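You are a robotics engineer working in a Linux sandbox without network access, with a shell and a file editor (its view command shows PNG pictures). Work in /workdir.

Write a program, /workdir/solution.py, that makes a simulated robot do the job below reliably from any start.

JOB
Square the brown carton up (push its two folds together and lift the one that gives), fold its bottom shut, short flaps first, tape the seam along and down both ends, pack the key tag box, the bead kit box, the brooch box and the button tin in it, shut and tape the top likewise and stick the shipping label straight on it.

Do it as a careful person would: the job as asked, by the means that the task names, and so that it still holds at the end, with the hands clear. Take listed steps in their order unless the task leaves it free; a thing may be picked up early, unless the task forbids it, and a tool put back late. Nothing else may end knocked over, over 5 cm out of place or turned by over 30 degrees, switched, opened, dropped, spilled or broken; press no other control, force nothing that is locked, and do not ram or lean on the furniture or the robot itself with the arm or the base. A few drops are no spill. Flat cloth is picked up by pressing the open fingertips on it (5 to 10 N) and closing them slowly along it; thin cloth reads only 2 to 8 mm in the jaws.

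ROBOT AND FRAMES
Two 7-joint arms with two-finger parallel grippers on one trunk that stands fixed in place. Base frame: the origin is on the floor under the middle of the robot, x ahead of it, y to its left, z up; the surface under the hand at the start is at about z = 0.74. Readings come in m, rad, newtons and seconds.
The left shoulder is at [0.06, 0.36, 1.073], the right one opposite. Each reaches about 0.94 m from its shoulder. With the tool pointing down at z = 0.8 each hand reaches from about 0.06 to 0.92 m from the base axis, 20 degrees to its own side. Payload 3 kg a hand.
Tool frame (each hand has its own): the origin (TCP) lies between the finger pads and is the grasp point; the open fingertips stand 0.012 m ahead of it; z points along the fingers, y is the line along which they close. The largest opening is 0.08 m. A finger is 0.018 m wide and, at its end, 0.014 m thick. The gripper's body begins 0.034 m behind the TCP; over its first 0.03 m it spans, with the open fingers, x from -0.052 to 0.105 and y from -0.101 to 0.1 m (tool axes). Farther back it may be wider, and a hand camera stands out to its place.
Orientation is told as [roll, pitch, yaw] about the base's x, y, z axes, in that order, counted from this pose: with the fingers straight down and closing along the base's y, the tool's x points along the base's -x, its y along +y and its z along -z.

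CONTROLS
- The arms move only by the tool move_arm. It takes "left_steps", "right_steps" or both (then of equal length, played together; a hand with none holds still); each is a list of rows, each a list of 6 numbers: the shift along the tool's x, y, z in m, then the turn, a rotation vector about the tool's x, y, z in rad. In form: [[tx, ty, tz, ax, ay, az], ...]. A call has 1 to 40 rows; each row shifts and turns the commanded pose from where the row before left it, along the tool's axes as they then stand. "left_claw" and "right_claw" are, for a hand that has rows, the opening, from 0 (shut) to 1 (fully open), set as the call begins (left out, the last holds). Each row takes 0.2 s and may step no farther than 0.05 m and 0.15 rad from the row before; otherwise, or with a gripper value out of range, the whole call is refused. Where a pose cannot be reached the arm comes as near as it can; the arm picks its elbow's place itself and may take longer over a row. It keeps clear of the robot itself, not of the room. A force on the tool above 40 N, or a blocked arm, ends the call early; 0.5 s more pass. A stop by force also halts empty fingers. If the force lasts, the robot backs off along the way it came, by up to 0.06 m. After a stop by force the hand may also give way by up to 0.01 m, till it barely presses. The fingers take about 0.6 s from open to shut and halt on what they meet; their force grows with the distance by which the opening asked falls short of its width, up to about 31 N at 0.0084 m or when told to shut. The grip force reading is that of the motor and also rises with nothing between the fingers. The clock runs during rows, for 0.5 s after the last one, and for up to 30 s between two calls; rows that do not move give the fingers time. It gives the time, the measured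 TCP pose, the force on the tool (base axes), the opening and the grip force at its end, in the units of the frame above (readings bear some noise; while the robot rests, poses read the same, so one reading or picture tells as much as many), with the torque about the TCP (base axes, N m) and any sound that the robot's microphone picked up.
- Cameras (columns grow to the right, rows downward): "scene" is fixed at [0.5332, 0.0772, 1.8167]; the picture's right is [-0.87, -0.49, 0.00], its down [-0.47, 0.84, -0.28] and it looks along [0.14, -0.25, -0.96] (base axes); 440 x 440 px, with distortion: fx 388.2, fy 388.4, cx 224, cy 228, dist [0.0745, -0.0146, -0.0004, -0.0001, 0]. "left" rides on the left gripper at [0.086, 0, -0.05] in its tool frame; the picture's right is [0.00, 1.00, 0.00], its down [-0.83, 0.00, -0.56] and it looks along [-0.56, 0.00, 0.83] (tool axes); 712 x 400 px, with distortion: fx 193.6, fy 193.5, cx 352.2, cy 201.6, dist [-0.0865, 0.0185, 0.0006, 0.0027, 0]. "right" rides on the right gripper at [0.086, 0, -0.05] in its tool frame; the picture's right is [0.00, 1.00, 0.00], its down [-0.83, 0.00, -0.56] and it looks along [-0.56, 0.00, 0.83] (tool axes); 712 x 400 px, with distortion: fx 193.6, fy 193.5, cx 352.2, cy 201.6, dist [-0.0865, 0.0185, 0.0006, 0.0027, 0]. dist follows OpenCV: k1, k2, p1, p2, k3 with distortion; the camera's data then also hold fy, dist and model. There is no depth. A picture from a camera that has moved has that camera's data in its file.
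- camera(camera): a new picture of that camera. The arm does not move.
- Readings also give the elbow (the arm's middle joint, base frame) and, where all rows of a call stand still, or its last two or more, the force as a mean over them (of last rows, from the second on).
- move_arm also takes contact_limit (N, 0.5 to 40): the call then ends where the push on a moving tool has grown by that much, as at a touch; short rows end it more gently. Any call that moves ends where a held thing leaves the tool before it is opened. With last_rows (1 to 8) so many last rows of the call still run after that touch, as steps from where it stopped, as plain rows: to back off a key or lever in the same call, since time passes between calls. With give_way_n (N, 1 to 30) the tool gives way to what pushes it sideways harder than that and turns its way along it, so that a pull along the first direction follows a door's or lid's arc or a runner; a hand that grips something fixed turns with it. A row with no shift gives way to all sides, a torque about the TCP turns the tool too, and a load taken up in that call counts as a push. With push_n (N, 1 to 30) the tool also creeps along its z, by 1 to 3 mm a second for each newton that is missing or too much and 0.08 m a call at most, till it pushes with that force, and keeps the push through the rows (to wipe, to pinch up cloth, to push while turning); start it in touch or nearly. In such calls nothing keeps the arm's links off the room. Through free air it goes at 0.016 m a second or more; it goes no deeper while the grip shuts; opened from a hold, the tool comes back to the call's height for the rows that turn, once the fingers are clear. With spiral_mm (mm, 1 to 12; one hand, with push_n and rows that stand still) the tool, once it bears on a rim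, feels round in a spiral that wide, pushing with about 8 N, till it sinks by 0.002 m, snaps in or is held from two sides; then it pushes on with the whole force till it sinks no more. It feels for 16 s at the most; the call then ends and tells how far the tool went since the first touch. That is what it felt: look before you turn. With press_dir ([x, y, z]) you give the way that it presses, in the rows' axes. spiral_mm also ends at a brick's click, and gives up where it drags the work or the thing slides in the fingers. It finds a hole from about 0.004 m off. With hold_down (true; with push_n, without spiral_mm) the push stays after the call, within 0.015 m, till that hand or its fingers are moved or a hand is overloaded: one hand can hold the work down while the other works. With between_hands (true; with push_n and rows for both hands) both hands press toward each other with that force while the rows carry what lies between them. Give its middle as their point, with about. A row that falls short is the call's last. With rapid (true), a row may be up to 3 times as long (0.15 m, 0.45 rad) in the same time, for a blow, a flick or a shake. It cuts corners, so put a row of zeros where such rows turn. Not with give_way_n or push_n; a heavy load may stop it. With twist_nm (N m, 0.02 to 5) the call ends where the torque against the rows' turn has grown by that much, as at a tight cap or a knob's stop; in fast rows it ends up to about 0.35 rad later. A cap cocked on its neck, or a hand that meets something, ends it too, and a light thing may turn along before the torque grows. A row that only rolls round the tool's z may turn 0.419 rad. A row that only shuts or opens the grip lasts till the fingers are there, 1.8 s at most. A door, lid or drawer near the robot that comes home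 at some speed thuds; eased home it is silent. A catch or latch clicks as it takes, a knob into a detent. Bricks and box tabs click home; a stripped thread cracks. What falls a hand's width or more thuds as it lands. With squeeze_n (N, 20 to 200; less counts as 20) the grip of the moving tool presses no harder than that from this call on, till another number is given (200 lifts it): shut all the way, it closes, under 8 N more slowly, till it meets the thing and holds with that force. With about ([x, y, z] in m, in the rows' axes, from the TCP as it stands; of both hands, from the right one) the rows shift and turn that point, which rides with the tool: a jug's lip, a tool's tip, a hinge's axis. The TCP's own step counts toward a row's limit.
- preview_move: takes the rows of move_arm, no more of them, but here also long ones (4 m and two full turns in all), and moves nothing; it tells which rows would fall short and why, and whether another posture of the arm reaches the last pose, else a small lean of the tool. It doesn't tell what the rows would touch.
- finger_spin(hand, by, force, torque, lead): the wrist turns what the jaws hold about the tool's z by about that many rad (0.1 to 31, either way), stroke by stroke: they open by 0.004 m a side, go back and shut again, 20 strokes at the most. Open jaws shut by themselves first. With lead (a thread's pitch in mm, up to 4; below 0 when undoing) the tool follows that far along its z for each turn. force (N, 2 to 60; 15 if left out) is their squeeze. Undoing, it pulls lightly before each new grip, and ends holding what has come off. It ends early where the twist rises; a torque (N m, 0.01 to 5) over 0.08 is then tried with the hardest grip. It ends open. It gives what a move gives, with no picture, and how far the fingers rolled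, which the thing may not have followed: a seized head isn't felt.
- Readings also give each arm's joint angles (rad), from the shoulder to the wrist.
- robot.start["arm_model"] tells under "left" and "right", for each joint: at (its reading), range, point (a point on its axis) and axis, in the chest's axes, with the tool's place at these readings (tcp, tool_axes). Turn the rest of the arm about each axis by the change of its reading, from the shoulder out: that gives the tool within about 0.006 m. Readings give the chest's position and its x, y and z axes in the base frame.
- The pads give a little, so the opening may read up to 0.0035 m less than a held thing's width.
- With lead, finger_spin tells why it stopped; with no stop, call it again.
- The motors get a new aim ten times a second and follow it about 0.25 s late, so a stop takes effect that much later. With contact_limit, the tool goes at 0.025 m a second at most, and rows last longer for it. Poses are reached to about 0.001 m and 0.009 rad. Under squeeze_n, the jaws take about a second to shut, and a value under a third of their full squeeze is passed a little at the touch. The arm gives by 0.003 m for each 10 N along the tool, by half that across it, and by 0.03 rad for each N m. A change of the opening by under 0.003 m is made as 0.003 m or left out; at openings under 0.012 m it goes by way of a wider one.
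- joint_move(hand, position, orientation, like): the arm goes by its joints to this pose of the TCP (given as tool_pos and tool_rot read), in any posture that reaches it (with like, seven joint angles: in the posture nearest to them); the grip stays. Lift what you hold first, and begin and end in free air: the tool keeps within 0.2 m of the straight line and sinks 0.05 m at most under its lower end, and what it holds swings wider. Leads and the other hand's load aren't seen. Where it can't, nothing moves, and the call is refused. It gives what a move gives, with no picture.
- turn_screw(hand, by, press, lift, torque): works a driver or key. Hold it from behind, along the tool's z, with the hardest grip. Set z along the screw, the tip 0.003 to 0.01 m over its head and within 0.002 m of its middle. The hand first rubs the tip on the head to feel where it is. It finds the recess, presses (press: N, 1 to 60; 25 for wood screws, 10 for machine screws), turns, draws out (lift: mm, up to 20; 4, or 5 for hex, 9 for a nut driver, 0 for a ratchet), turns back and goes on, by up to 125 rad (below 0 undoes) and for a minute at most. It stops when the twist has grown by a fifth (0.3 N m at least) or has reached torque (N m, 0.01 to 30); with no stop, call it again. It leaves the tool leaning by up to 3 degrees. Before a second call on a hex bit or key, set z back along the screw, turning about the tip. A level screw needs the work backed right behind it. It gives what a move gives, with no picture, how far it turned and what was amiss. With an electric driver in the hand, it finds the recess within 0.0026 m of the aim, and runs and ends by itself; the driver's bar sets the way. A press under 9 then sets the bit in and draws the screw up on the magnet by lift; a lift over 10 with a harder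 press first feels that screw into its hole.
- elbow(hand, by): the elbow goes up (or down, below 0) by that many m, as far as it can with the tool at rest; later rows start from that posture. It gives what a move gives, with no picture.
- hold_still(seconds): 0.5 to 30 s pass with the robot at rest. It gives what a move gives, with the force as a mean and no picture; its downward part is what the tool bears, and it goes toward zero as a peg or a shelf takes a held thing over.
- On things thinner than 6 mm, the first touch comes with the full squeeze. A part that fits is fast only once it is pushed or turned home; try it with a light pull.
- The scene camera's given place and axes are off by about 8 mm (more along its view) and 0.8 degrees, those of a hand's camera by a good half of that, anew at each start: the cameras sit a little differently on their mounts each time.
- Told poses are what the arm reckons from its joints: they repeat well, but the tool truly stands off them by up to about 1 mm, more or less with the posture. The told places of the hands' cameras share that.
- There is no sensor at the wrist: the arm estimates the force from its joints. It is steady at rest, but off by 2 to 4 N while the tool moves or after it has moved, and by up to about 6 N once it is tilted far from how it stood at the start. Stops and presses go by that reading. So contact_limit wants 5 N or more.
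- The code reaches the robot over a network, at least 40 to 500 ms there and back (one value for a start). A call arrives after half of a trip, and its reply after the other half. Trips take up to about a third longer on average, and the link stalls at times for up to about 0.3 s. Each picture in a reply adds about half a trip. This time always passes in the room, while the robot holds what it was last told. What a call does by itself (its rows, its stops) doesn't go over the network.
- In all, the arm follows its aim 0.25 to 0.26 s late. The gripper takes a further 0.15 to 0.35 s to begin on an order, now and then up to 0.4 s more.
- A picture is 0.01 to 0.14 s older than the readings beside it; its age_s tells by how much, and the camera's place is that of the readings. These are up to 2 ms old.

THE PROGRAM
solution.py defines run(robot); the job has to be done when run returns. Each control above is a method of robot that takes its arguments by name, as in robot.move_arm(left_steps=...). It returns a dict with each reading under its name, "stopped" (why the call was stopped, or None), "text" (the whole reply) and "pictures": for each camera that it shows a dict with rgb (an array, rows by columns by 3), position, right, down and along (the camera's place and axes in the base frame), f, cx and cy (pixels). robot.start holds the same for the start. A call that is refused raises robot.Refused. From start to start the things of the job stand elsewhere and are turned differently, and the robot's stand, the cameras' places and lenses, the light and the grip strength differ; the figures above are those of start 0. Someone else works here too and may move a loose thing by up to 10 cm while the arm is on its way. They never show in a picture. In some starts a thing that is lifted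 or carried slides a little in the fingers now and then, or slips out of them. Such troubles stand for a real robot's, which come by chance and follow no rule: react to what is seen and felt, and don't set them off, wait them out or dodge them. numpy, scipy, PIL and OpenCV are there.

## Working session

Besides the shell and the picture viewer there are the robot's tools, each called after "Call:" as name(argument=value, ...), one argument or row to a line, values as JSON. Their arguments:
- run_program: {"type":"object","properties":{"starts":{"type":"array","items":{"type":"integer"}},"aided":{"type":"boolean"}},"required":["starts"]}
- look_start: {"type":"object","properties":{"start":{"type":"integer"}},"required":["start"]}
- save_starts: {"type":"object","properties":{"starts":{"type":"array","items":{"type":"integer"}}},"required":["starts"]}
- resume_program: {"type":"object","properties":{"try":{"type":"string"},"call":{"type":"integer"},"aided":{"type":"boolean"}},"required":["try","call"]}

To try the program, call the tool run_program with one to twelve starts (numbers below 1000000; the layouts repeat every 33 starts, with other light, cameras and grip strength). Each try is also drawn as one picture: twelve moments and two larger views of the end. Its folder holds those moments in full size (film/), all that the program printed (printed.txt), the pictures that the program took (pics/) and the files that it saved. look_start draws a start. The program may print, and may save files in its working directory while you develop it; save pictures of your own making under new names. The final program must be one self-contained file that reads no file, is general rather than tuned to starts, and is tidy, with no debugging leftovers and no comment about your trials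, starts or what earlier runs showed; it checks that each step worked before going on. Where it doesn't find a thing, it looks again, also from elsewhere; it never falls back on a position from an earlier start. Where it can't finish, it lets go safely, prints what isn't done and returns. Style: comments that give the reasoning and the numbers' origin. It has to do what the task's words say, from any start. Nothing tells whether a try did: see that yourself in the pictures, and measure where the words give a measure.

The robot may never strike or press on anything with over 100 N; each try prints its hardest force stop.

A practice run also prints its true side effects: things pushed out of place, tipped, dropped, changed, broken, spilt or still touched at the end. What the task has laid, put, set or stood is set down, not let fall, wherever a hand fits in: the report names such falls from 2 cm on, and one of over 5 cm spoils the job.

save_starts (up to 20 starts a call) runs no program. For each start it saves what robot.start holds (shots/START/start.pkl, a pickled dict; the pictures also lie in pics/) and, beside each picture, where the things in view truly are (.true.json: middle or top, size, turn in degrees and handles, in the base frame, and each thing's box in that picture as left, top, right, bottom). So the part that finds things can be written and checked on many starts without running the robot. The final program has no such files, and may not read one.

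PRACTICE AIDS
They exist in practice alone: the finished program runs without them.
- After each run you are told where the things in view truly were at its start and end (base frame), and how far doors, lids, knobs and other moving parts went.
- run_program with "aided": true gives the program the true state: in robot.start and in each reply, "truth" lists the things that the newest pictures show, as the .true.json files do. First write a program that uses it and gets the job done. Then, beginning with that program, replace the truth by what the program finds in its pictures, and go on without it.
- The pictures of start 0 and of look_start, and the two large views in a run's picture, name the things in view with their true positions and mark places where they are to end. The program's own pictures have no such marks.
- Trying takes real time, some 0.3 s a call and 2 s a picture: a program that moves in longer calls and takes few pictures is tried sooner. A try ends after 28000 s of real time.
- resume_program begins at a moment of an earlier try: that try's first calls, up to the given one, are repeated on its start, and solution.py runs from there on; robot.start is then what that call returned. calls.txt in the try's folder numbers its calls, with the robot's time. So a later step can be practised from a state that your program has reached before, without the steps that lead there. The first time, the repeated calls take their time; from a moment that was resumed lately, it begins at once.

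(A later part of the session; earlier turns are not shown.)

View /workdir/tmp/a.png

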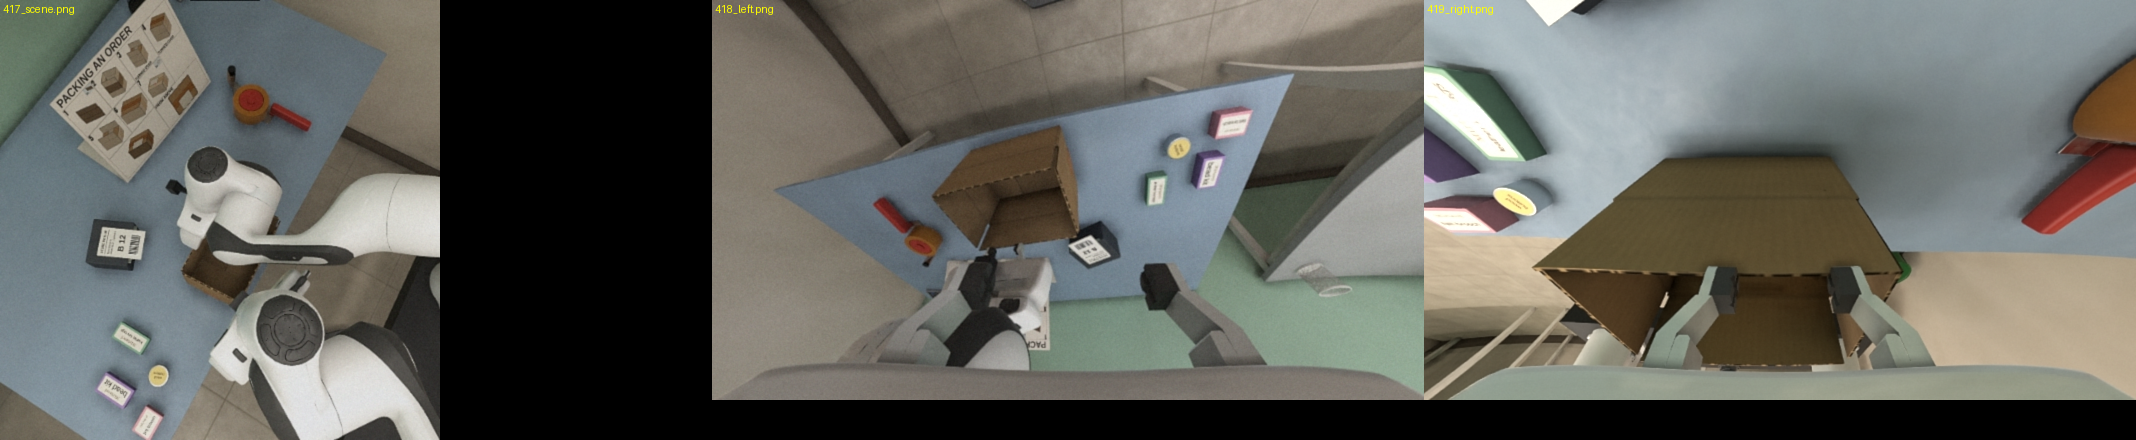

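```bash
cd /workdir && wc -l src/*.py dev/*.py && cat mk.sh && cat src/e_job.py
```

```text
   126 src/a_geom.py
   201 src/b_arm.py
   220 src/c_poses.py
   319 src/d_eyes.py
   583 src/e_job.py
    24 dev/aik.py
    23 dev/cam.py
   160 dev/core.py
    84 dev/drive.py
    17 dev/e1.py
    23 dev/e10.py
    26 dev/e11.py
    18 dev/e12.py
    19 dev/e13.py
    13 dev/e14.py
    21 dev/e15.py
    27 dev/e16.py
    21 dev/e17.py
     9 dev/e18.py
    21 dev/e19.py
    36 dev/e2.py
    13 dev/e20.py
    16 dev/e21.py
    15 dev/e22.py
     9 dev/e23.py
    19 dev/e24.py
     8 dev/e25.py
     8 dev/e26.py
    32 dev/e3.py
    28 dev/e4.py
    36 dev/e5.py
    16 dev/e6.py
    34 dev/e7.py
    17 dev/e8.py
    42 dev/e9.py
    41 dev/hooks.py
    27 dev/kin.py
    36 dev/lib0.py
   249 dev/ph.py
    57 dev/plan.py
    26 dev/q1.py
     1 dev/q2.py
    14 dev/trace.py
    40 dev/x1.py
    40 dev/x2.py
     8 dev/x3.py
    34 dev/x4.py
    28 dev/x5.py
     8 dev/x6.py
    16 dev/x7.py
    15 dev/x8.py
  2924 total
#!/bin/bash
# mk.sh [last step] [run_dir step] [extra dev file]: builds a development solution.py
cd /workdir
python3 - "$@" <<'PY'
import sys,glob,base64,zlib,pickle,ast
a=sys.argv[1:]; last=int(a[0]) if a else 99; state=''
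if len(a)>2:
    f=glob.glob('runs/%s*/state_%02d.pkl'%(a[1],int(a[2])))[0]; raw=open(f,'rb').read(); state=base64.b64encode(zlib.compress(raw)).decode()
    print('resume',f.split('/')[1],'call',pickle.loads(raw)['n'])
s=''.join(open(f).read() for f in sorted(glob.glob('src/*.py'))+['dev/hooks.py','dev/drive.py']+a[3:])+'LAST=%d\nSTATE=%r\n'%(last,state)
ast.parse(s); open('solution.py','w').write(s)
PY


# ---------------------------------------------------------------- the job

# The hand's body just fits between the short flaps, so the goods go in a row across the middle, two high.
# For each: the grasp's offset and lean, which let the camera clear the near rim, then its y and its height.
PACKING = (('bead kit box', 0.029, 8, 0.03, 0.032), ('brooch box', 0, 12, -0.046, 0.035),
           ('key tag box', 0.027, 8, 0.022, 0.056), ('button tin', 0, 12, -0.049, 0.054))


class Job:

    def __init__(self, robot):
        self.robot, self.arms = robot, Arms(robot)
        self.mounts = {hand: np.zeros(6) for hand in HANDS}
        self.first_views = [View(hand, robot.start['pictures'][hand], self.mounts) for hand in HANDS]
        self.site = vec(0.62, -0.11)        # where both arms have most freedom for all that is done to the carton
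        self.box, self.flaps, self.bottom = None, np.zeros(4), 0

    def steps(self):
        return (('looking at the table', self.survey), ('making room', self.make_room),
                ('squaring the carton up', self.square_up), ('standing it bottom up', self.stand_up),
                ('folding the bottom', self.fold), ('taping the bottom', self.tape),
                ('turning it over', self.turn_over), ('packing', self.pack), ('folding the top', self.fold),
                ('taping the top', self.tape), ('labelling', self.stick_label))

    # ------------------------------------------------------------ looking and feeling

    def picture(self, hand):
        return View(hand, self.robot.camera(camera=hand)['pictures'][hand], self.mounts,
                    self.first_views[HANDS.index(hand)].table)

    def look(self, poses):
        # The hand that is over the carton leaves first.
        for hand in sorted(poses, key=lambda hand: np.linalg.norm(self.arms.aim[hand][:2, 3] - self.site)):
            self.arms.prepare(hand, [poses[hand]] * 2)
        self.arms.move(poses, opening={hand: 0.08 for hand in poses})
        return [self.picture(hand) for hand in poses]

    def retire(self, hand):
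        """Takes a hand out of the other one's way, to where its camera still has the site in view."""
        watching = shifted(view_pose(vec(*self.site, ON_FLAPS), 55 * OUTWARD[hand]), (-0.08, -0.28 * OUTWARD[hand], 0))
        if distance(self.arms.aim[hand], watching) > 0.01:
            self.arms.prepare(hand, [watching] * 2)
            self.arms.grip({hand: 0.08})

    def seek(self, name, find, hands, near):
        """Looks for a thing where it was last seen, and then from farther off and from other sides."""
        for azimuth, away in ((55, 0.42), (40, 0.56), (95, 0.5)):
            found = find(self.look({hand: view_pose(near[:3, 3], azimuth * OUTWARD[hand], away) for hand in hands}))
            if found is not None:
                return found
        raise Trouble('the %s is not to be seen' % name)

    def approach(self, name, find, place, plan, opening):
        """Brings the hands to the first poses of the paths plan(place), which are over the thing, and looks at
        it again from there. If it has been moved, begins anew. Gives the thing's place."""
        for _ in range(4):
            paths = plan(place)
            for hand, path in paths.items():
                self.arms.prepare(hand, path)
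            self.arms.move({hand: path[0] for hand, path in paths.items()}, opening={hand: opening for hand in paths})
            seen = find([self.picture(hand) for hand in paths])
            if seen is not None and distance(seen, place) < 0.012 and angle_between(seen, place) < 8:
                return seen
            place = self.seek(name, find, list(paths), place) if seen is None else seen
        raise Trouble('the %s does not stay in place' % name)

    def feel(self, hand, direction, force, give, reach):
        """Goes on in that direction till the hand pushes with `force`; `give` is how far it yields to a newton."""
        self.arms.move({hand: self.arms.aim[hand]}, dwell=1)
        free, gone = self.arms.force(hand), 0.
        for _ in range(20):
            missing = force - (free - self.arms.force(hand)) @ direction
            if abs(missing) < 1.5:
                return gone
            step = min(missing * give, 0.004)
            gone += step
            if gone > reach:
                break
            self.arms.move({hand: shifted(self.arms.aim[hand], step * direction)}, dwell=2)
        raise Trouble('the %s hand feels nothing where the carton should be' % hand)

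    def see_box(self, views):
        found = find_carton(views, lambda box, skew: box, self.box, self.flaps, [self.bottom] * 4)
        if found is None:
            return None
        self.box, _, self.flaps = found
        return self.box

    def measure_box(self, hands=HANDS):
        """The box is light and yields a little to every touch. A hand that is not named looks on from where it is."""
        def find(views):
            return self.see_box(views + [self.picture(hand) for hand in HANDS if hand not in hands])
        return self.seek('carton', find, hands, raised(self.box, 0.02))

    def see_flat(self, views):
        return find_flat(views, self.table)

    def survey(self):
        """Finds the things. The flat carton, seen from three sides by each hand, also shows how the cameras sit."""
        views = self.first_views[:]
        for x, away in ((0.65, 0.46), (0.58, 0.56)):
            for y, azimuth in ((0.3, 0), (0.05, 50), (0, 100)):
                views += self.look({hand: view_pose(vec(x, -0.15 - y * OUTWARD[hand], TABLE), azimuth * OUTWARD[hand], away)
                                    for hand in HANDS})
            for hand in HANDS:
                self.mounts[hand] = np.r_[camera_shift([view for view in views if view.hand == hand]), 0, 0, 0]
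            self.table = find_table(views)
            self.flat = find_flat(views, self.table, calibrate=True)
            self.goods = {name: find_good(views, self.table, name) for name in GOODS}
            self.gun, self.label = find_gun(views, self.table), find_label(views, self.table)
            things = {'flat carton': self.flat, 'tape gun': self.gun, 'label': self.label, **self.goods}
            missing = [name for name, place in things.items() if place is None]
            if not missing:
                break
        else:
            raise Trouble('not to be seen: ' + ', '.join(missing))
        columns = self.table[:, (GRID[0, :, 1] > -0.35) & (GRID[0, :, 1] < 0)]
        self.front = GRID[0, 0, 0] + CELL * np.median(columns.argmax(0))
        self.leaflet = find_leaflet(views, self.table)

    # ------------------------------------------------------------ making room

    def fixtures(self):
        """What has to stay where it is, as boxes: the feeder, the gun and the leaflet."""
        return [(self.label @ pose((0.014, 0, -0.04)), (0.071, 0.06, 0.04)),
                (self.gun @ pose((0.066, 0, 0)), (0.087, 0.0625, GUN_MIDDLE)),
                (self.gun @ pose((-0.0865, -0.0165, 0)), (0.0665, 0.012, 0.015))] + self.leaflet

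    def others(self, name):
        return self.fixtures() + [(place, GOODS[other][1]) for other, place in self.goods.items() if other != name]

    def make_room(self):
        work = work_points()

        def drawback(site):
            # The carton must stand on the table, and the left hand reaches 0.77 m with the fingers down.
            lack = (self.front + 0.095 - site[0], np.linalg.norm(site - SHOULDER['left'][:2]) - 0.77,
                    0.012 - clearance(work + (*site, 0), self.fixtures()))
            return 10 * np.maximum(lack, 0).sum() + np.linalg.norm(site - self.site)
        self.site = min((vec(x, y) for x in sweep(0.5, 0.7, 0.01) for y in sweep(-0.22, 0.02, 0.01)), key=drawback)
        for _ in range(8):
            way = self.flat_way(self.flat)
            needed = np.vstack([work + (*self.site, 0)] + [flat_points(T) for T in densify(way, 0.03, 10)])
            in_the_way = [name for name, place in self.goods.items()
                          if clearance(needed, [(place, GOODS[name][1])]) < 0.025]
            if in_the_way:
                self.retire('right')
                self.put_aside(max(in_the_way, key=lambda name: self.grasps(name)[0][0]), needed)
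            elif distance(self.flat, way[-1]) > 0.015 or angle_between(self.flat, way[-1]) > 6:
                self.drag()
            else:
                return
        raise Trouble('the flat carton does not come to its place')

    def flat_way(self, flat):
        """The shortest way to the site that keeps off the fixtures; it is turned at one place on the way."""
        def drawback(way):
            lack = [0.015 - clearance(flat_points(T), self.fixtures()) for T in densify(way, 0.04, 15)]
            return 10 * np.maximum(lack, 0).sum() + sum(map(distance, way, way[1:]))
        places = [flat[:2, 3], self.site] + [(x, y) for x in self.front + sweep(0.09, 0.27, 0.03)
                                             for y in sweep(-0.28, 0, 0.035)]
        return min(([flat, level(*place, TABLE, heading(flat[:3, 0])), level(*place, TABLE, WORK_YAW),
                     level(*self.site, TABLE, WORK_YAW)] for place in places), key=drawback)

    def drag(self):
        """Both hands press on the flat carton with 10 N and take it along: they grip it better than the table."""
        def plan(flat):
            way = self.flat_way(flat)
            by = wrap(WORK_YAW - heading(flat[:3, 0]))
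            first = np.clip(np.mean(DRAG_RANGE) - by / 2, *DRAG_RANGE)
            last = np.clip(first + by, *DRAG_RANGE)
            frames = [level(*T[:3, 3], yaw) for T, yaw in zip(way, (first, first, last, last))]
            frames = densify(frames if abs(last - first - by) < 1 else frames[:3], 0.05, 6)
            return {hand: [drag_pose(hand, frames[0], 0.11, 0.1), drag_pose(hand, frames[0], 0.11, 0.012)]
                    + [drag_pose(hand, T, 0.11, -0.004) for T in frames] + [drag_pose(hand, frames[-1], 0.11, 0.05)]
                    for hand in HANDS}
        paths = plan(self.approach('flat carton', self.see_flat, self.flat, plan, 0.08))
        self.arms.move({hand: path[1] for hand, path in paths.items()}, opening={hand: 0 for hand in HANDS}, step=0.02)
        self.arms.move({hand: path[2] for hand, path in paths.items()}, step=0.005)
        self.arms.move({hand: path[3:] for hand, path in paths.items()}, step=0.015, spin=5)
        self.flat = self.seek('flat carton', self.see_flat, HANDS, level(*self.site, TABLE, 0))

    def grasps(self, name, choices=None):
        """Grasps on one of the goods, best first, each with its merit: room round the hand, and plainness."""
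        half, rated = GOODS[name][1], []
        spins = range(0, 360, 30 if name == 'button tin' else 180)
        offsets = (0, 0.02, -0.02) if half[0] > 0.04 else (0,)
        choices = choices or [(offset, depth, lean, tilt) for offset in offsets for depth in (0.018, 0.012)
                              for lean in (0, 20, -20) for tilt in (0, 12, -12, 22, -22)]
        things = self.others(name) + ([] if self.flat is None else [(self.flat, (0.187, 0.126, 0.008))])
        points = hand_points(2 * half[1] + 0.016)
        for spin in spins:
            for offset, depth, lean, tilt in choices:
                grasp = grasp_pose(name, spin, offset, depth, lean, tilt)
                tool = self.goods[name] @ grasp
                room = min(clearance(at(tool, points), things), at(tool, points)[:, 2].min() - TABLE, 0.008)
                awkward = abs(lean) / 20 + abs(tilt) / 8 + abs(offset) / 0.02 + abs(depth - 0.018) / 0.01 + tool[0, 0]
                rated.append((room - 0.0007 * awkward, grasp))
        return sorted(rated, key=lambda entry: -entry[0])

    def pick(self, name, choices, onward):
        """Takes one of the goods up with the left hand; onward(grasp) is the path that follows. Gives the grasp."""
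        width, chosen = 2 * GOODS[name][1][1], []

        def find(views):
            found = find_good(views, self.table, name)
            if found is None:
                return None
            # Of the turns in which the thing looks the same, keep the one that it was known by.
            spin = wrap(heading(found[:3, 0]) - heading(self.goods[name][:3, 0]), 180) * (name != 'button tin')
            return level(*found[:3, 3], heading(self.goods[name][:3, 0]) + spin)

        def plan(place):
            self.goods[name] = place
            for _, grasp in self.grasps(name, choices)[:40]:
                path = [raised(place @ grasp, 0.075), place @ grasp, raised(place @ grasp, 0.075)] + onward(grasp)
                if best_posture('left', [self.arms.overhead('left', path[0])] + path)[1] > 0.1:
                    chosen.append(grasp)
                    return {'left': path}
            raise Trouble('the %s is out of reach' % name)

        self.goods[name] = self.approach(name, find, self.goods[name], plan, 0.08)
        tool = self.goods[name] @ chosen[-1]
        self.arms.move({'left': raised(tool, 0.03)}, opening={'left': width + 0.016}, step=0.02)
        self.arms.move({'left': tool}, step=0.008)
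        self.arms.grip({'left': 0}, squeeze_n=20)
        if abs(self.arms.width('left') - width) > 0.006:
            raise Slipped('the %s is not in the hand' % name)
        self.arms.move({'left': raised(tool, 0.06)}, step=0.015)
< truncated lines 297-375 >
...5, 106, 5)]), step=0.006)
        # The creases spring back, so the right hand goes on alone to 137 degrees; then the tube rests square.
        move(right_alone([105], 0.006, 0.005), step=0.003)
        left = self.arms.aim['left']
        move({'left': [shifted(left, 0.02 * (UP - across)), shifted(left, 0.15 * UP - 0.13 * across)]}, step=0.02)
        move(right_alone(range(110, 131, 5), 0.002, 0.005), step=0.008)
        move(right_alone((135, 137), 0.002, 0.004), step=0.004)
        move(right_alone(range(130, 79, -5), 0, 0.003), step=0.012)
        move({'right': shifted(self.arms.aim['right'], 0.03 * across + 0.06 * UP)}, step=0.01)
        self.flat, self.box = None, self.measure_tube(flat)

    def measure_tube(self, guess):
        """The frame of the carton that lies on its side."""
        def lying(floor, skew):
            return rolled(raised(floor, CARD / 2 + (SIDE - CARD / 2) * cosd(skew)), 90)

        def find(views):
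            return find_carton(views, lying, guess, [self.bottom * 0] * 4, [self.bottom] * 4)
        floor, skew, _ = self.seek('carton', find, HANDS, raised(guess, SIDE))
        if abs(skew) > 20:
            raise Trouble('the carton does not stay square')
        return lying(floor, 0)

    def roll(self, box, goal, along):
        """Clamps the box by its ends, gives it a quarter turn in the air and sets it down at `goal`."""
        paths = {}
        for hand in HANDS:
            choices = roll_paths(hand, box, goal, along)
            paths[hand] = choices[self.arms.easiest(hand, choices)]
            self.arms.prepare(hand, paths[hand])

        def go(part, **options):
            self.arms.move({hand: path[part] for hand, path in paths.items()}, **options)
        go(0, opening={hand: 0.035 for hand in HANDS})
        go(1, step=0.006)
        go(slice(2, -2), step=0.02, spin=5)
        go(slice(-2, None), step=0.008)
        self.arms.move({hand: shifted(path[-1], 0.15 * UP + 0.02 * OUTWARD[hand] * goal[:3, 0]) for hand, path in paths.items()})

    def stand_up(self):
        goal = level(*self.site, ON_FLAPS, WORK_YAW)
        self.roll(self.box, goal, 0.02)
        self.box = goal
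        self.measure_box()

    def turn_over(self):
        self.spin(WORK_YAW - heading(self.box[:3, 0]))
        floor = level(*self.site, TABLE, WORK_YAW)
        self.roll(rolled(self.box, 180), rolled(raised(floor, SIDE + 0.002), 90), -0.02)
        self.bottom, self.flaps, self.box = 90, np.zeros(4), level(*self.site, ON_BOTTOM, WORK_YAW)
        self.roll(self.measure_tube(floor), raised(self.box, 0.003), 0.035)
        self.measure_box()

    def fold(self):
        self.retire('left')
        for number, flap in enumerate(FLAPS):
            self.arms.prepare('right', [flap_pose(self.box, flap, angle) for angle in (0, 45, 90, 0)])
            self.stroke(flap)
            if FLAPS[flap][0]:
                self.crease(flap)
            self.flaps[number] = 88 if FLAPS[flap][0] else 45
            self.measure_box(['right'])

    def stroke(self, flap):
        """Presses on a flap's edge and takes it round till it lies level. It springs half of the way back."""
        path = [flap_pose(self.box, flap, angle) for angle in sweep(self.flaps[list(FLAPS).index(flap)], 90, 6)]
        move, over = self.arms.move, raised(path[0], 0.02)
        move({'right': over}, opening={'right': 0 if FLAPS[flap][0] else 0.05})
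        move({'right': path[0]}, step=0.01)
        move({'right': path[1:]}, step=0.012)
        move({'right': path[-3:4:-2]}, step=0.02)

    def crease(self, flap):
        """Bends a short flap far into the box and pinches its crease, so that it stays down under the long ones."""
        def on_face(angles):
            return {'right': [flap_pose(self.box, flap, angle, *((0.042, 0.029) if angle <= 90 else (0.028, 0.015)))
                              for angle in angles]}
        move = self.arms.move
        move(on_face([30]), opening={'right': 0.03})
        move(on_face([*sweep(36, 90, 9), 100, 110, 120]), step=0.012)
        try:
            move({'right': raised(flap_pose(self.box, flap, 90, 0.0033), -0.0165)}, opening={'right': 0.012})
        except Slipped:
            pass        # the flap passes between the fingers, which feels like a thing that is lost
        self.robot.hold_still(seconds=5)
        move(on_face([120]), opening={'right': 0.03}, dwell=1)
        move(on_face([100, 80, 60]), step=0.02)

    def spin(self, by):
        """Slides the box round between both hands. They take it by its ends or its sides, as their range allows."""
        for _ in range(6):
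            if abs(by) < 4:
                return
            yaw = heading(self.box[:3, 0])
            first = wrap(yaw - np.mean(SPIN_RANGE) + 5 * np.sign(by), 90) + np.mean(SPIN_RANGE) - 5 * np.sign(by)
            reach = SIDE if round((first - yaw) / 90) % 2 else END
            part = np.clip(first + by, *SPIN_RANGE) - first
            way = [level(*(self.box[:2, 3] + share * (self.site - self.box[:2, 3])), self.box[2, 3], first + share * part)
                   for share in sweep(0, 1, 6 / abs(part))]

            def both(frames, beyond, height=0.):
                return {hand: [raised(spin_pose(hand, frame, reach + beyond), height) for frame in frames] for hand in HANDS}
            for hand in HANDS:
                self.arms.prepare(hand, both(way[:1], 0.04, 0.1)[hand] + both(way, 0)[hand])
            self.arms.move(both(way[:1], 0.01, 0.07), opening={hand: 0.06 for hand in HANDS})
            self.arms.move(both(way[:1], 0.01), step=0.012)
            self.arms.move(both(way[:1], -0.005), step=0.005)
            self.arms.move(both(way, -0.005), step=0.02, spin=6)
            self.arms.move(both(way[-1:], 0.01), step=0.01)
            self.arms.move(both(way[-1:], 0.015, 0.07), step=0.015)
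            # The box's x stays toward the right hand, so a half turn swaps the flaps' names.
            self.box = level(*way[-1][:3, 3], wrap(yaw + part + 90, 180) - 90)
            if abs(wrap(yaw + part + 90)) > 90:
                self.flaps = self.flaps[[1, 0, 3, 2]]
            by -= part + wrap(heading(self.measure_box()[:3, 0]) - yaw - part, 180)
        raise Trouble('the carton does not turn')

    # ------------------------------------------------------------ tape

    def tape(self):
        """The wrist can't take the gun round both corners, so each half is taped from its own end, overlapping."""
        for half_turn in (0, -180):
            self.spin(TAPE_YAW - heading(self.box[:3, 0]) + half_turn)
            self.retire('left')
            way = self.take_gun()
            self.arms.prepare('left', [hold_pose(self.box, 0.08), hold_pose(self.box, 0)])
            self.arms.move({'left': hold_pose(self.box, 0.07)}, opening={'left': 0.08})
            self.arms.move({'left': hold_pose(self.box, -0.007)}, step=0.008)
            self.run_tape()
            self.arms.move({'left': hold_pose(self.box, 0.07)}, step=0.015)
            self.retire('left')
            self.put_gun(way)
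            self.flaps = vec(90, 90, 90, 90)
            self.measure_box(['right'])

    def take_gun(self):
        """Takes the gun up and brings it over the box's end. Gives the way that it came by."""
        work, chosen = [gun @ GUN_GRIP for gun in tape_way(self.box)], []

        def plan(gun):
            tool = gun @ GUN_GRIP
            ways = [[raised(tool, 0.27), level(0.7, -0.45, 1.08, heading(gun[:3, 0]) + by) @ GUN_GRIP,
                     raised(work[0], max(0, 1.05 - work[0][2, 3]))] for by in (-70, 0, 60)]
            paths = [[raised(tool, 0.17), tool] + way + work + way[::-1] + [tool] for way in ways]
            best = self.arms.easiest('right', paths)
            chosen.append(ways[best])
            return {'right': paths[best]}
        self.gun = self.approach('tape gun', lambda views: find_gun(views, self.table), self.gun, plan, 0.08)
        tool = self.gun @ GUN_GRIP
        self.arms.move({'right': raised(tool, 0.06)}, opening={'right': 0.05})
        self.arms.move({'right': tool}, step=0.012)
        self.arms.grip({'right': 0}, squeeze_n=200)
        if abs(self.arms.width('right') - 0.022) > 0.004:
            raise Trouble('the tape gun is not in the hand')
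        self.arms.move({'right': raised(tool, 0.03)}, step=0.01)
        self.arms.move({'right': chosen[-1]}, step=0.03, spin=6)
        return chosen[-1]

    def run_tape(self):
        way, along, move = [gun @ GUN_GRIP for gun in tape_way(self.box)], self.box[:3, 0], self.arms.move
        move({'right': way[:2]}, step=0.02)
        self.feel('right', -along, 7, 0.0007, 0.03)
        move({'right': raised(self.arms.aim['right'], 0.047)}, step=0.005)
        move({'right': way[2:5]}, step=0.012, spin=5)
        self.feel('right', -UP, 8, 0.0004, 0.02)
        move({'right': shifted(self.arms.aim['right'], -along * (END + 0.003))}, step=0.008)
        move({'right': [raised(self.arms.aim['right'], 0.02), way[-1]]}, step=0.015)

    def put_gun(self, way):
        tool = self.gun @ GUN_GRIP
        self.arms.move({'right': way[::-1]}, step=0.03, spin=6)
        self.arms.move({'right': raised(tool, 0.02)}, step=0.02)
        self.arms.move({'right': tool}, step=0.005)
        self.arms.grip({'right': 0.05})
        self.arms.move({'right': raised(tool, 0.15)}, step=0.02)

    # ------------------------------------------------------------ packing

    def bend_near_flap(self, path, there, opening, dwell):
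        """The left hand takes the near flap along path[:there] and lets it go along the rest, while the right
        hand holds the box by pressing on the far flap's edge."""
        self.retire('left')
        self.arms.prepare('right', [brace_pose(self.box, 0.03), brace_pose(self.box, 0)])
        self.arms.move({'right': [brace_pose(self.box, 0.03), brace_pose(self.box, 0.004)]}, opening={'right': 0.05}, step=0.02)
        self.feel('right', -UP, 15, 0.0004, 0.02)
        self.arms.prepare('left', path)
        self.arms.move({'left': path[0]}, opening={'left': opening}, step=0.03)
        self.arms.move({'left': path[1:there]}, step=0.012, dwell=dwell)
        self.arms.move({'left': path[there:]}, step=0.015)
        self.retire('left')
        self.arms.move({'right': brace_pose(self.box, 0.04)}, step=0.015)

    def pack(self):
        # Bent to 125 degrees outward, the near flap rests about 70 degrees open.
        out = [opening_pose(self.box, angle) for angle in sweep(self.flaps[3], -125, 7)]
        self.bend_near_flap([raised(out[0], 0.025)] + out + out[:-9:-1] + [raised(out[-8], 0.05)], len(out) + 1, 0.04, 25)
        self.flaps[3] = -70
        self.measure_box()
        for name, *how in PACKING:
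            self.put_in(name, *how)
        angles = sweep(self.flaps[3] - 30, 50, 10)
        path = ([raised(raising_pose(self.box, angles[0], 0.11), 0.12), raising_pose(self.box, angles[0], 0.11)]
                + [raising_pose(self.box, angle) for angle in angles])
        self.bend_near_flap(path + [raising_pose(self.box, angle) for angle in sweep(50, -35, 10)]
                            + [raising_pose(self.box, -35, 0.13)], len(path), 0, 0)
        self.flaps[3] = -10
        self.measure_box()

    def put_in(self, name, offset, lean, y, height):
        def way_in(grasp):
            # It goes down 0.015 m short of the far wall, whose flap stands upright.
            tools = [packing_pose(self.box, *place) for place in
                     ((min(y, 0.012), 0.24), (min(y, 0.012), 0.2), (min(y, 0.012), height + 0.004), (y, height))]
            return [min((tool @ level(0, 0, 0, spin) @ grasp for spin in range(0, 360, 30 if name == 'button tin' else 180)),
                        key=lambda T: T[:3, 0] @ self.box[:3, 1]) for tool in tools]

        def deliver(grasp):
            way, move = way_in(grasp), self.arms.move
            move({'left': [raised(self.arms.aim['left'], way[0][2, 3] - self.arms.aim['left'][2, 3])] + way[:2]}, step=0.03)
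            move({'left': raised(way[2], 0.03)}, step=0.015)
            self.set_down(name, way[2:])
            move({'left': [raised(self.arms.aim['left'], 0.015), raised(way[2], 0.015), way[1]]}, step=0.015)
        self.retire('right')
        self.fetch(name, [(offset, 0.012, lean, 0)], way_in, deliver)
        del self.goods[name]
        self.measure_box(['left'])

    # ------------------------------------------------------------ the label

    def stick_label(self):
        goal, chosen = self.box @ pose((0, -0.03, TOP)), []

        def laying(side):
            # The label hangs at 50 degrees. Its free end is set down first, and the rest follows on an arc round it.
            arc = [(LABEL[0] - 0.096 * cosd(angle), 0.096 * sind(angle), 42) for angle in (50, 42, 34, 26)]
            path = [pinch_pose(goal, *stage, side) for stage in arc + [(-0.034, 0.028, 48), (-0.036, 0.019, 55)]]
            return [raised(path[0], 0.06), raised(path[0], 0.01)] + path

        def peeling(label, side):
            return [pinch_pose(label, x, z, 42, side) for x, z in
                    ((-0.09, 0.05), (-0.06, 0.013), (-0.038, 0.01), (-0.035, 0.02), (-0.02, 0.06), (-0.02, 0.14))]

        def plan(label):
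            over = view_pose(label[:3, 3], heading(label[:3, 0]), 0.24, 5)
            paths = [[over] + peeling(label, side) + laying(side) for side in (1, -1)]
            best = self.arms.easiest('left', paths)
            chosen.append((1, -1)[best])
            return {'left': paths[best]}
        self.retire('right')
        self.label = self.approach('label', lambda views: find_label(views, self.table), self.label, plan, 0.08)
        move, peel, lay = self.arms.move, peeling(self.label, chosen[-1]), laying(chosen[-1])
        move({'left': [raised(peel[0], 0.08), peel[0]]}, opening={'left': 0.05})
        move({'left': peel[1:3]}, step=0.006)
        self.arms.grip({'left': 0}, squeeze_n=200)
        move({'left': peel[3:]}, step=0.006)
        self.arms.prepare('right', [rub_pose(goal, 0.16, 0.06), rub_pose(goal, 0.04, 0), rub_pose(goal, -0.05, 0)])
        move({'right': rub_pose(goal, 0.16, 0.06)}, opening={'right': 0.04})
        move({'left': lay[:2]}, step=0.02)
        move({'left': lay[2:]}, step=0.005)
        move({'right': [rub_pose(goal, 0.04, 0.03), rub_pose(goal, 0.04, 0.005)]}, step=0.012)
        height = 0.005 - self.feel('right', -UP, 7, 0.0004, 0.02)
        self.arms.grip({'left': 0.012})
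        move({'left': pinch_pose(goal, -0.07, 0.02, 55, chosen[-1])}, step=0.004)
        move({'left': pinch_pose(goal, -0.15, 0.1, 55, chosen[-1])}, step=0.015)
        self.retire('left')
        move({'right': [rub_pose(goal, 0.04, 0.012)] + [rub_pose(goal, x, z) for x in sweep(0.02, -0.048, 0.018) + 0
                                                        for z in (0.012, height, height, 0.012)]}, step=0.006)
        self.retire('right')


def run(robot):
    job = Job(robot)
    for name, step in job.steps():
        step()
```

```bash
cd /workdir && cat src/a_geom.py src/b_arm.py
```

```text
import cv2
import numpy as np
from scipy import ndimage, optimize
from scipy.spatial.transform import Rotation

# ---------------------------------------------------------------- geometry
# Poses are 4 x 4 matrices, lengths are in metres and angles in degrees unless said otherwise.

UP = np.array([0., 0., 1.])
TABLE = 0.74


class Trouble(Exception):
    """A step did not work and cannot be made good."""


class Slipped(Trouble):
    """What a hand held has left it."""


def vec(*values):
    return np.array(values, float)


def unit(v):
    return np.asarray(v, float) / np.linalg.norm(v)


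def sind(angle):
    return np.sin(np.radians(angle))


def cosd(angle):
    return np.cos(np.radians(angle))


def heading(v):
    return np.degrees(np.arctan2(v[1], v[0]))


def wrap(angle, period=360):
    return (angle + period / 2) % period - period / 2


def turn(axis, angle):
    return Rotation.from_rotvec(unit(axis) * np.radians(angle)).as_matrix()


def pose(place=(0, 0, 0), rotation=np.eye(3)):
    T = np.eye(4)
    T[:3, :3], T[:3, 3] = rotation, place
    return T


def level(x, y, z, yaw):
    return pose((x, y, z), turn(UP, yaw))


def inv(T):
    return pose(-T[:3, :3].T @ T[:3, 3], T[:3, :3].T)


def at(T, points):
    return np.asarray(points, float) @ T[:3, :3].T + T[:3, 3]


def shifted(T, offset):
    return pose(T[:3, 3] + offset, T[:3, :3])


def raised(T, height):
    return shifted(T, UP * height)


def backed(T, distance):
    """The tool pose T drawn back along its fingers."""
    return T @ pose((0, 0, -distance))


def axes(z, x):
    """The rotation with that z axis whose x axis lies as near to x as it can."""
    z = unit(z)
    x = unit(np.asarray(x, float) - np.dot(x, z) * z)
    return np.column_stack([x, np.cross(z, x), z])


def placed(point, rotation, local):
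    """The pose with that rotation which brings its own point `local` to `point`."""
    return pose(np.asarray(point, float) - rotation @ np.asarray(local, float), rotation)


def about(point, axis, angle):
    return placed(point, turn(axis, angle), point)


def angle_between(A, B):
    return np.degrees(np.arccos(np.clip((np.trace(A[:3, :3].T @ B[:3, :3]) - 1) / 2, -1, 1)))


def distance(A, B):
    return np.linalg.norm(A[:3, 3] - B[:3, 3])


def blend(A, B, share):
    spin = Rotation.from_matrix(A[:3, :3].T @ B[:3, :3]).as_rotvec()
    return pose(A[:3, 3] + share * (B[:3, 3] - A[:3, 3]),
                A[:3, :3] @ Rotation.from_rotvec(spin * share).as_matrix())


def pieces(A, B, step, spin):
    return max(1, int(np.ceil(max(distance(A, B) / step, angle_between(A, B) / spin) - 1e-3)))


def densify(path, step=0.02, spin=4):
    dense = [path[0]]
    for A, B in zip(path, path[1:]):
        n = pieces(A, B, step, spin)
        dense += [blend(A, B, (i + 1) / n) for i in range(n)]
    return dense


def sweep(first, last, step):
    """Values from first to last, both included, no farther apart than step."""
    return np.linspace(first, last, max(1, int(np.ceil(abs(last - first) / step - 1e-6))) + 1)


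# ---------------------------------------------------------------- the arms
# The rows of move_arm are followed by the least joint motion, so where the joints end up depends on
# the posture that a path is begun in. Paths are therefore rehearsed on this model of the arm (link
# lengths and ranges as in robot.start["arm_model"], the ranges less 0.035 rad that the arm keeps off).

HANDS = ('left', 'right')
DOWN = np.diag([-1., 1., -1.])          # the tool's axes at orientation [0, 0, 0]
JOINT_LOW = vec(-2.862, -1.728, -2.862, 0.105, -2.862, -0.576, -3.648)
JOINT_HIGH = vec(2.862, 1.728, 2.862, 3.037, 2.862, 3.124, 2.077)
SHOULDER = {'left': vec(0.06, 0.36, 1.073), 'right': vec(0.06, -0.36, 1.073)}
MIRROR = {'left': vec(-1, 1, -1, 1, -1, 1, -1), 'right': np.ones(7)}
LINKS = np.array([(0, 0, 0), (0, 0, 0), (0, 0, 0.316), (0.0825, 0, 0), (-0.0825, 0, 0.384), (0, 0, 0),
                  (-0.088, 0, 0.107)])
FLANGE = 0.1                            # from the last joint to the TCP
SAFE_HEIGHT = 1.1                       # a hand is clear of all that stands on the table from here up


def spins(k, angles):
    """Rotations about the coordinate axis k by an array of angles in rad."""
    i, j = (k + 1) % 3, (k + 2) % 3
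    R = np.zeros(np.shape(angles) + (3, 3))
    R[..., k, k] = 1
    R[..., i, i] = R[..., j, j] = np.cos(angles)
    R[..., j, i] = np.sin(angles)
    R[..., i, j] = -np.sin(angles)
    return R


def chain(hand, Q):
    """For postures Q (n x 7): the tool's axes and place, and each joint's place and axis."""
    R, p = np.eye(3)[None], np.tile(SHOULDER[hand], (len(Q), 1))
    places, directions = [], []
    for i in range(7):
        k = 1 if i % 2 else 2
        p = p + R @ LINKS[i]
        R = R @ spins(k, Q[:, i] * MIRROR[hand][i])
        places.append(p)
        directions.append(R[:, :, k] * MIRROR[hand][i])
    return R, p + R[:, :, 2] * FLANGE, np.stack(places, 1), np.stack(directions, 1)


def postures(hand, T, samples=48):
    """Postures that reach T: the last joint is sampled and the other six follow in closed form."""
    q7 = np.tile(np.linspace(JOINT_LOW[6], JOINT_HIGH[6], samples), 2)
    branch = np.repeat([1., -1.], samples)
    R6 = T[:3, :3] @ spins(2, -q7 * MIRROR[hand][6])
    reach = SHOULDER[hand] - T[:3, 3] + R6 @ (LINKS[6] + UP * FLANGE)
    upper, fore = LINKS[2] + LINKS[3], LINKS[4]
    a, b = np.linalg.norm(upper), np.linalg.norm(fore)
    with np.errstate(invalid='ignore'):
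        q4 = (np.pi - np.arccos((a * a + b * b - (reach * reach).sum(1)) / (2 * a * b))
              + np.arctan2(upper[0], upper[2]) + np.arctan2(-fore[0], fore[2]))
        v4 = spins(1, -q4) @ -upper - fore
        v6 = np.einsum('nji,nj->ni', R6, reach)
        q6 = np.arctan2(-v6[:, 0], v6[:, 2]) + branch * np.arccos(v4[:, 2] / np.hypot(v6[:, 0], v6[:, 2]))
    q6 = wrap(q6 - 1.3, 2 * np.pi) + 1.3
    u = np.einsum('nij,nj->ni', spins(1, q6), v6)
    q5 = wrap(np.arctan2(v4[:, 1], v4[:, 0]) - np.arctan2(u[:, 1], u[:, 0]), 2 * np.pi)
    S = R6 @ spins(1, -q6) @ spins(2, -q5) @ spins(1, -q4)
    Q = np.vstack([np.c_[np.arctan2(s * S[:, 1, 2], s * S[:, 0, 2]), s * np.arccos(np.clip(S[:, 2, 2], -1, 1)),
                         np.arctan2(s * S[:, 2, 1], -s * S[:, 2, 0]), q4, q5, q6, q7 * MIRROR[hand][6]]
                   for s in (1, -1)]) * MIRROR[hand]
    return Q[np.isfinite(Q).all(1)]


def freedom(Q, places):
    """What is left of each range, in rad, and of the room round elbow and wrist (0.2 m count as 1 rad)."""
    left = np.minimum(Q - JOINT_LOW, JOINT_HIGH - Q)
    left[:, 3] = np.minimum(left[:, 3], Q[:, 3] - 0.6)      # the arm is straight at 0.47 rad
    elbow, wrist = places[:, 3], places[:, 4]
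    return np.c_[left, 5 * (np.hypot(elbow[:, 0], elbow[:, 1]) - 0.2), 5 * (elbow[:, 2] - 0.88),
                 5 * (wrist[:, 2] - 0.82), 5 * (np.hypot(wrist[:, 0], wrist[:, 1]) - 0.25)]


def follow(hand, Q, path):
    """Yields postures, joint places and freedoms along the path as the arm would go it from each of Q."""
    Q = np.array(Q, float).reshape(-1, 7)
    for T in densify(path):
        before = Q
        for _ in range(2):
            R, p, places, directions = chain(hand, Q)
            D = T[:3, :3] @ R.transpose(0, 2, 1)
            error = np.c_[T[:3, 3] - p, 0.15 * (D[:, 2, 1] - D[:, 1, 2]), 0.15 * (D[:, 0, 2] - D[:, 2, 0]),
                          0.15 * (D[:, 1, 0] - D[:, 0, 1])]
            J = np.concatenate([np.cross(directions, p[:, None] - places), 0.3 * directions], 2)
            Q = Q + (J @ np.linalg.solve(J.transpose(0, 2, 1) @ J + 2.5e-5 * np.eye(6), error[..., None]))[..., 0]
        # Near a singular posture the joints race or the tool falls behind; both count as lost freedom.
        yield Q, places, np.c_[freedom(Q, places), 2 * (0.5 - np.abs(Q - before).max(1)),
                               1 - 250 * np.linalg.norm(error, axis=1)]


def rehearse(hand, Q, path):
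    """The least freedom along the path for each starting posture; below 0 the path is not followed."""
    return np.min([free.min(1) for _, _, free in follow(hand, Q, path)], 0)


def best_posture(hand, path):
    """The posture to begin the path in, with its least freedom."""
    Q = postures(hand, path[0])
    Q = Q[freedom(Q, chain(hand, Q)[2]).min(1) > -0.1]
    if not len(Q):
        return None, -9.
    least = rehearse(hand, Q, path)
    return Q[least.argmax()], least.max()


class Arms:
    """Moves the hands along paths of absolute poses and keeps the newest readings."""

    def __init__(self, robot):
        self.robot, self.now = robot, robot.start
        self.aim = {hand: self.measured(hand) for hand in HANDS}

    def measured(self, hand):
        tilt = Rotation.from_euler('xyz', self.now[hand + '_tool_rot']).as_matrix()
        return pose(self.now[hand + '_tool_pos'], tilt @ DOWN)

    def force(self, hand):
        return np.array(self.now[hand + '_contact_force'])

    def width(self, hand):
        return self.now[hand + '_width']

    def joints(self, hand):
        return np.array(self.now[hand + '_joint angles'])

    def move(self, paths, step=0.04, spin=7, opening=None, dwell=0, **options):
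        """Takes each hand of `paths` through its poses, in step with the other, in rows of at most `step`
        and `spin`. Returns whether a touch that was asked for ended the move."""
        paths = {hand: [path] if isinstance(path, np.ndarray) else path for hand, path in paths.items()}
        dense = {hand: [self.aim[hand]] for hand in paths}
        for goals in zip(*paths.values()):
            n = max(pieces(dense[hand][-1], goal, step, spin) for hand, goal in zip(paths, goals))
            for hand, goal in zip(paths, goals):
                begin = dense[hand][-1]
                dense[hand] += [blend(begin, goal, (i + 1) / n) for i in range(n)]
        dense = {hand: path + [path[-1]] * dwell for hand, path in dense.items()}
        claws = {hand + '_claw': float(np.clip(gap / 0.08, 0, 1)) for hand, gap in (opening or {}).items()}
        for first in range(0, len(next(iter(dense.values()))) - 1, 40):
            part = {hand: path[first:first + 41] for hand, path in dense.items()}
            steps = {hand + '_steps': [self.row(A, B) for A, B in zip(path, path[1:])] for hand, path in part.items()}
            self.now = self.robot.move_arm(**steps, **claws, **options)
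            claws = {}
            stopped = self.now['stopped']
            for hand, path in part.items():
                # The arm gives 0.3 mm a newton; what lies beyond twice that was not reached.
                slack = 0.006 + np.linalg.norm(self.force(hand)) / 1500
                if distance(self.measured(hand), path[-1]) > slack or angle_between(self.measured(hand), path[-1]) > 4:
                    stopped = stopped or 'the %s hand fell short' % hand
            for hand, path in part.items():
                self.aim[hand] = self.measured(hand) if stopped else path[-1]
            if stopped and 'left the tool' in stopped:
                raise Slipped(stopped)
            if stopped and 'contact_limit' in options and self.now['stopped']:
                return True
            if stopped:
                raise Trouble(stopped)
        return False

    @staticmethod
    def row(A, B):
        D = inv(A) @ B
        return [float(v) for v in (*D[:3, 3], *Rotation.from_matrix(D[:3, :3]).as_rotvec())]

    def grip(self, opening, **options):
        self.move({hand: self.aim[hand] for hand in opening}, opening=opening, **options)

    def swing(self, hand, T, posture):
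        """Goes to T in the given posture, by the joints."""
        orientation = Rotation.from_matrix(T[:3, :3] @ DOWN).as_euler('xyz')
        self.now = self.robot.joint_move(hand=hand, position=T[:3, 3].tolist(), orientation=orientation.tolist(),
                                         like=posture.tolist())
        self.aim[hand] = T
        if self.now['stopped'] or distance(self.measured(hand), T) > 0.01:
            self.aim[hand] = self.measured(hand)
            raise Trouble(self.now['stopped'] or 'the %s hand fell short' % hand)

    @staticmethod
    def overhead(hand, T):
        """The pose from which T is come down on: at a safe height, and no farther out than is easily reached."""
        wrist = at(T, (0, 0, -0.2)) + UP * max(0., SAFE_HEIGHT - T[2, 3])
        out = (wrist - SHOULDER[hand]) * (1, 1, 0)
        excess = max(0., np.linalg.norm(out) - np.sqrt(max(0.68 ** 2 - (wrist[2] - SHOULDER[hand][2]) ** 2, 0.1)))
        return shifted(T, wrist - at(T, (0, 0, -0.2)) - excess * unit(out))

    def easiest(self, hand, paths):
        """The number of that path which leaves the arm most freedom."""
        return int(np.argmax([best_posture(hand, [self.overhead(hand, path[0])] + path)[1] for path in paths]))

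    def prepare(self, hand, path):
        """Brings a free hand over the beginning of a path, in a posture that can go all of it."""
        way = [self.overhead(hand, self.aim[hand]), self.overhead(hand, path[0])]
        direct = rehearse(hand, self.joints(hand), [self.aim[hand]] + way + path)[0]
        posture, best = (None, direct) if direct > 0.45 else best_posture(hand, way[1:] + path)
        if direct > best - 0.15:
            self.move({hand: way})
        else:
            self.move({hand: way[0]})
            self.swing(hand, way[1], posture)
```

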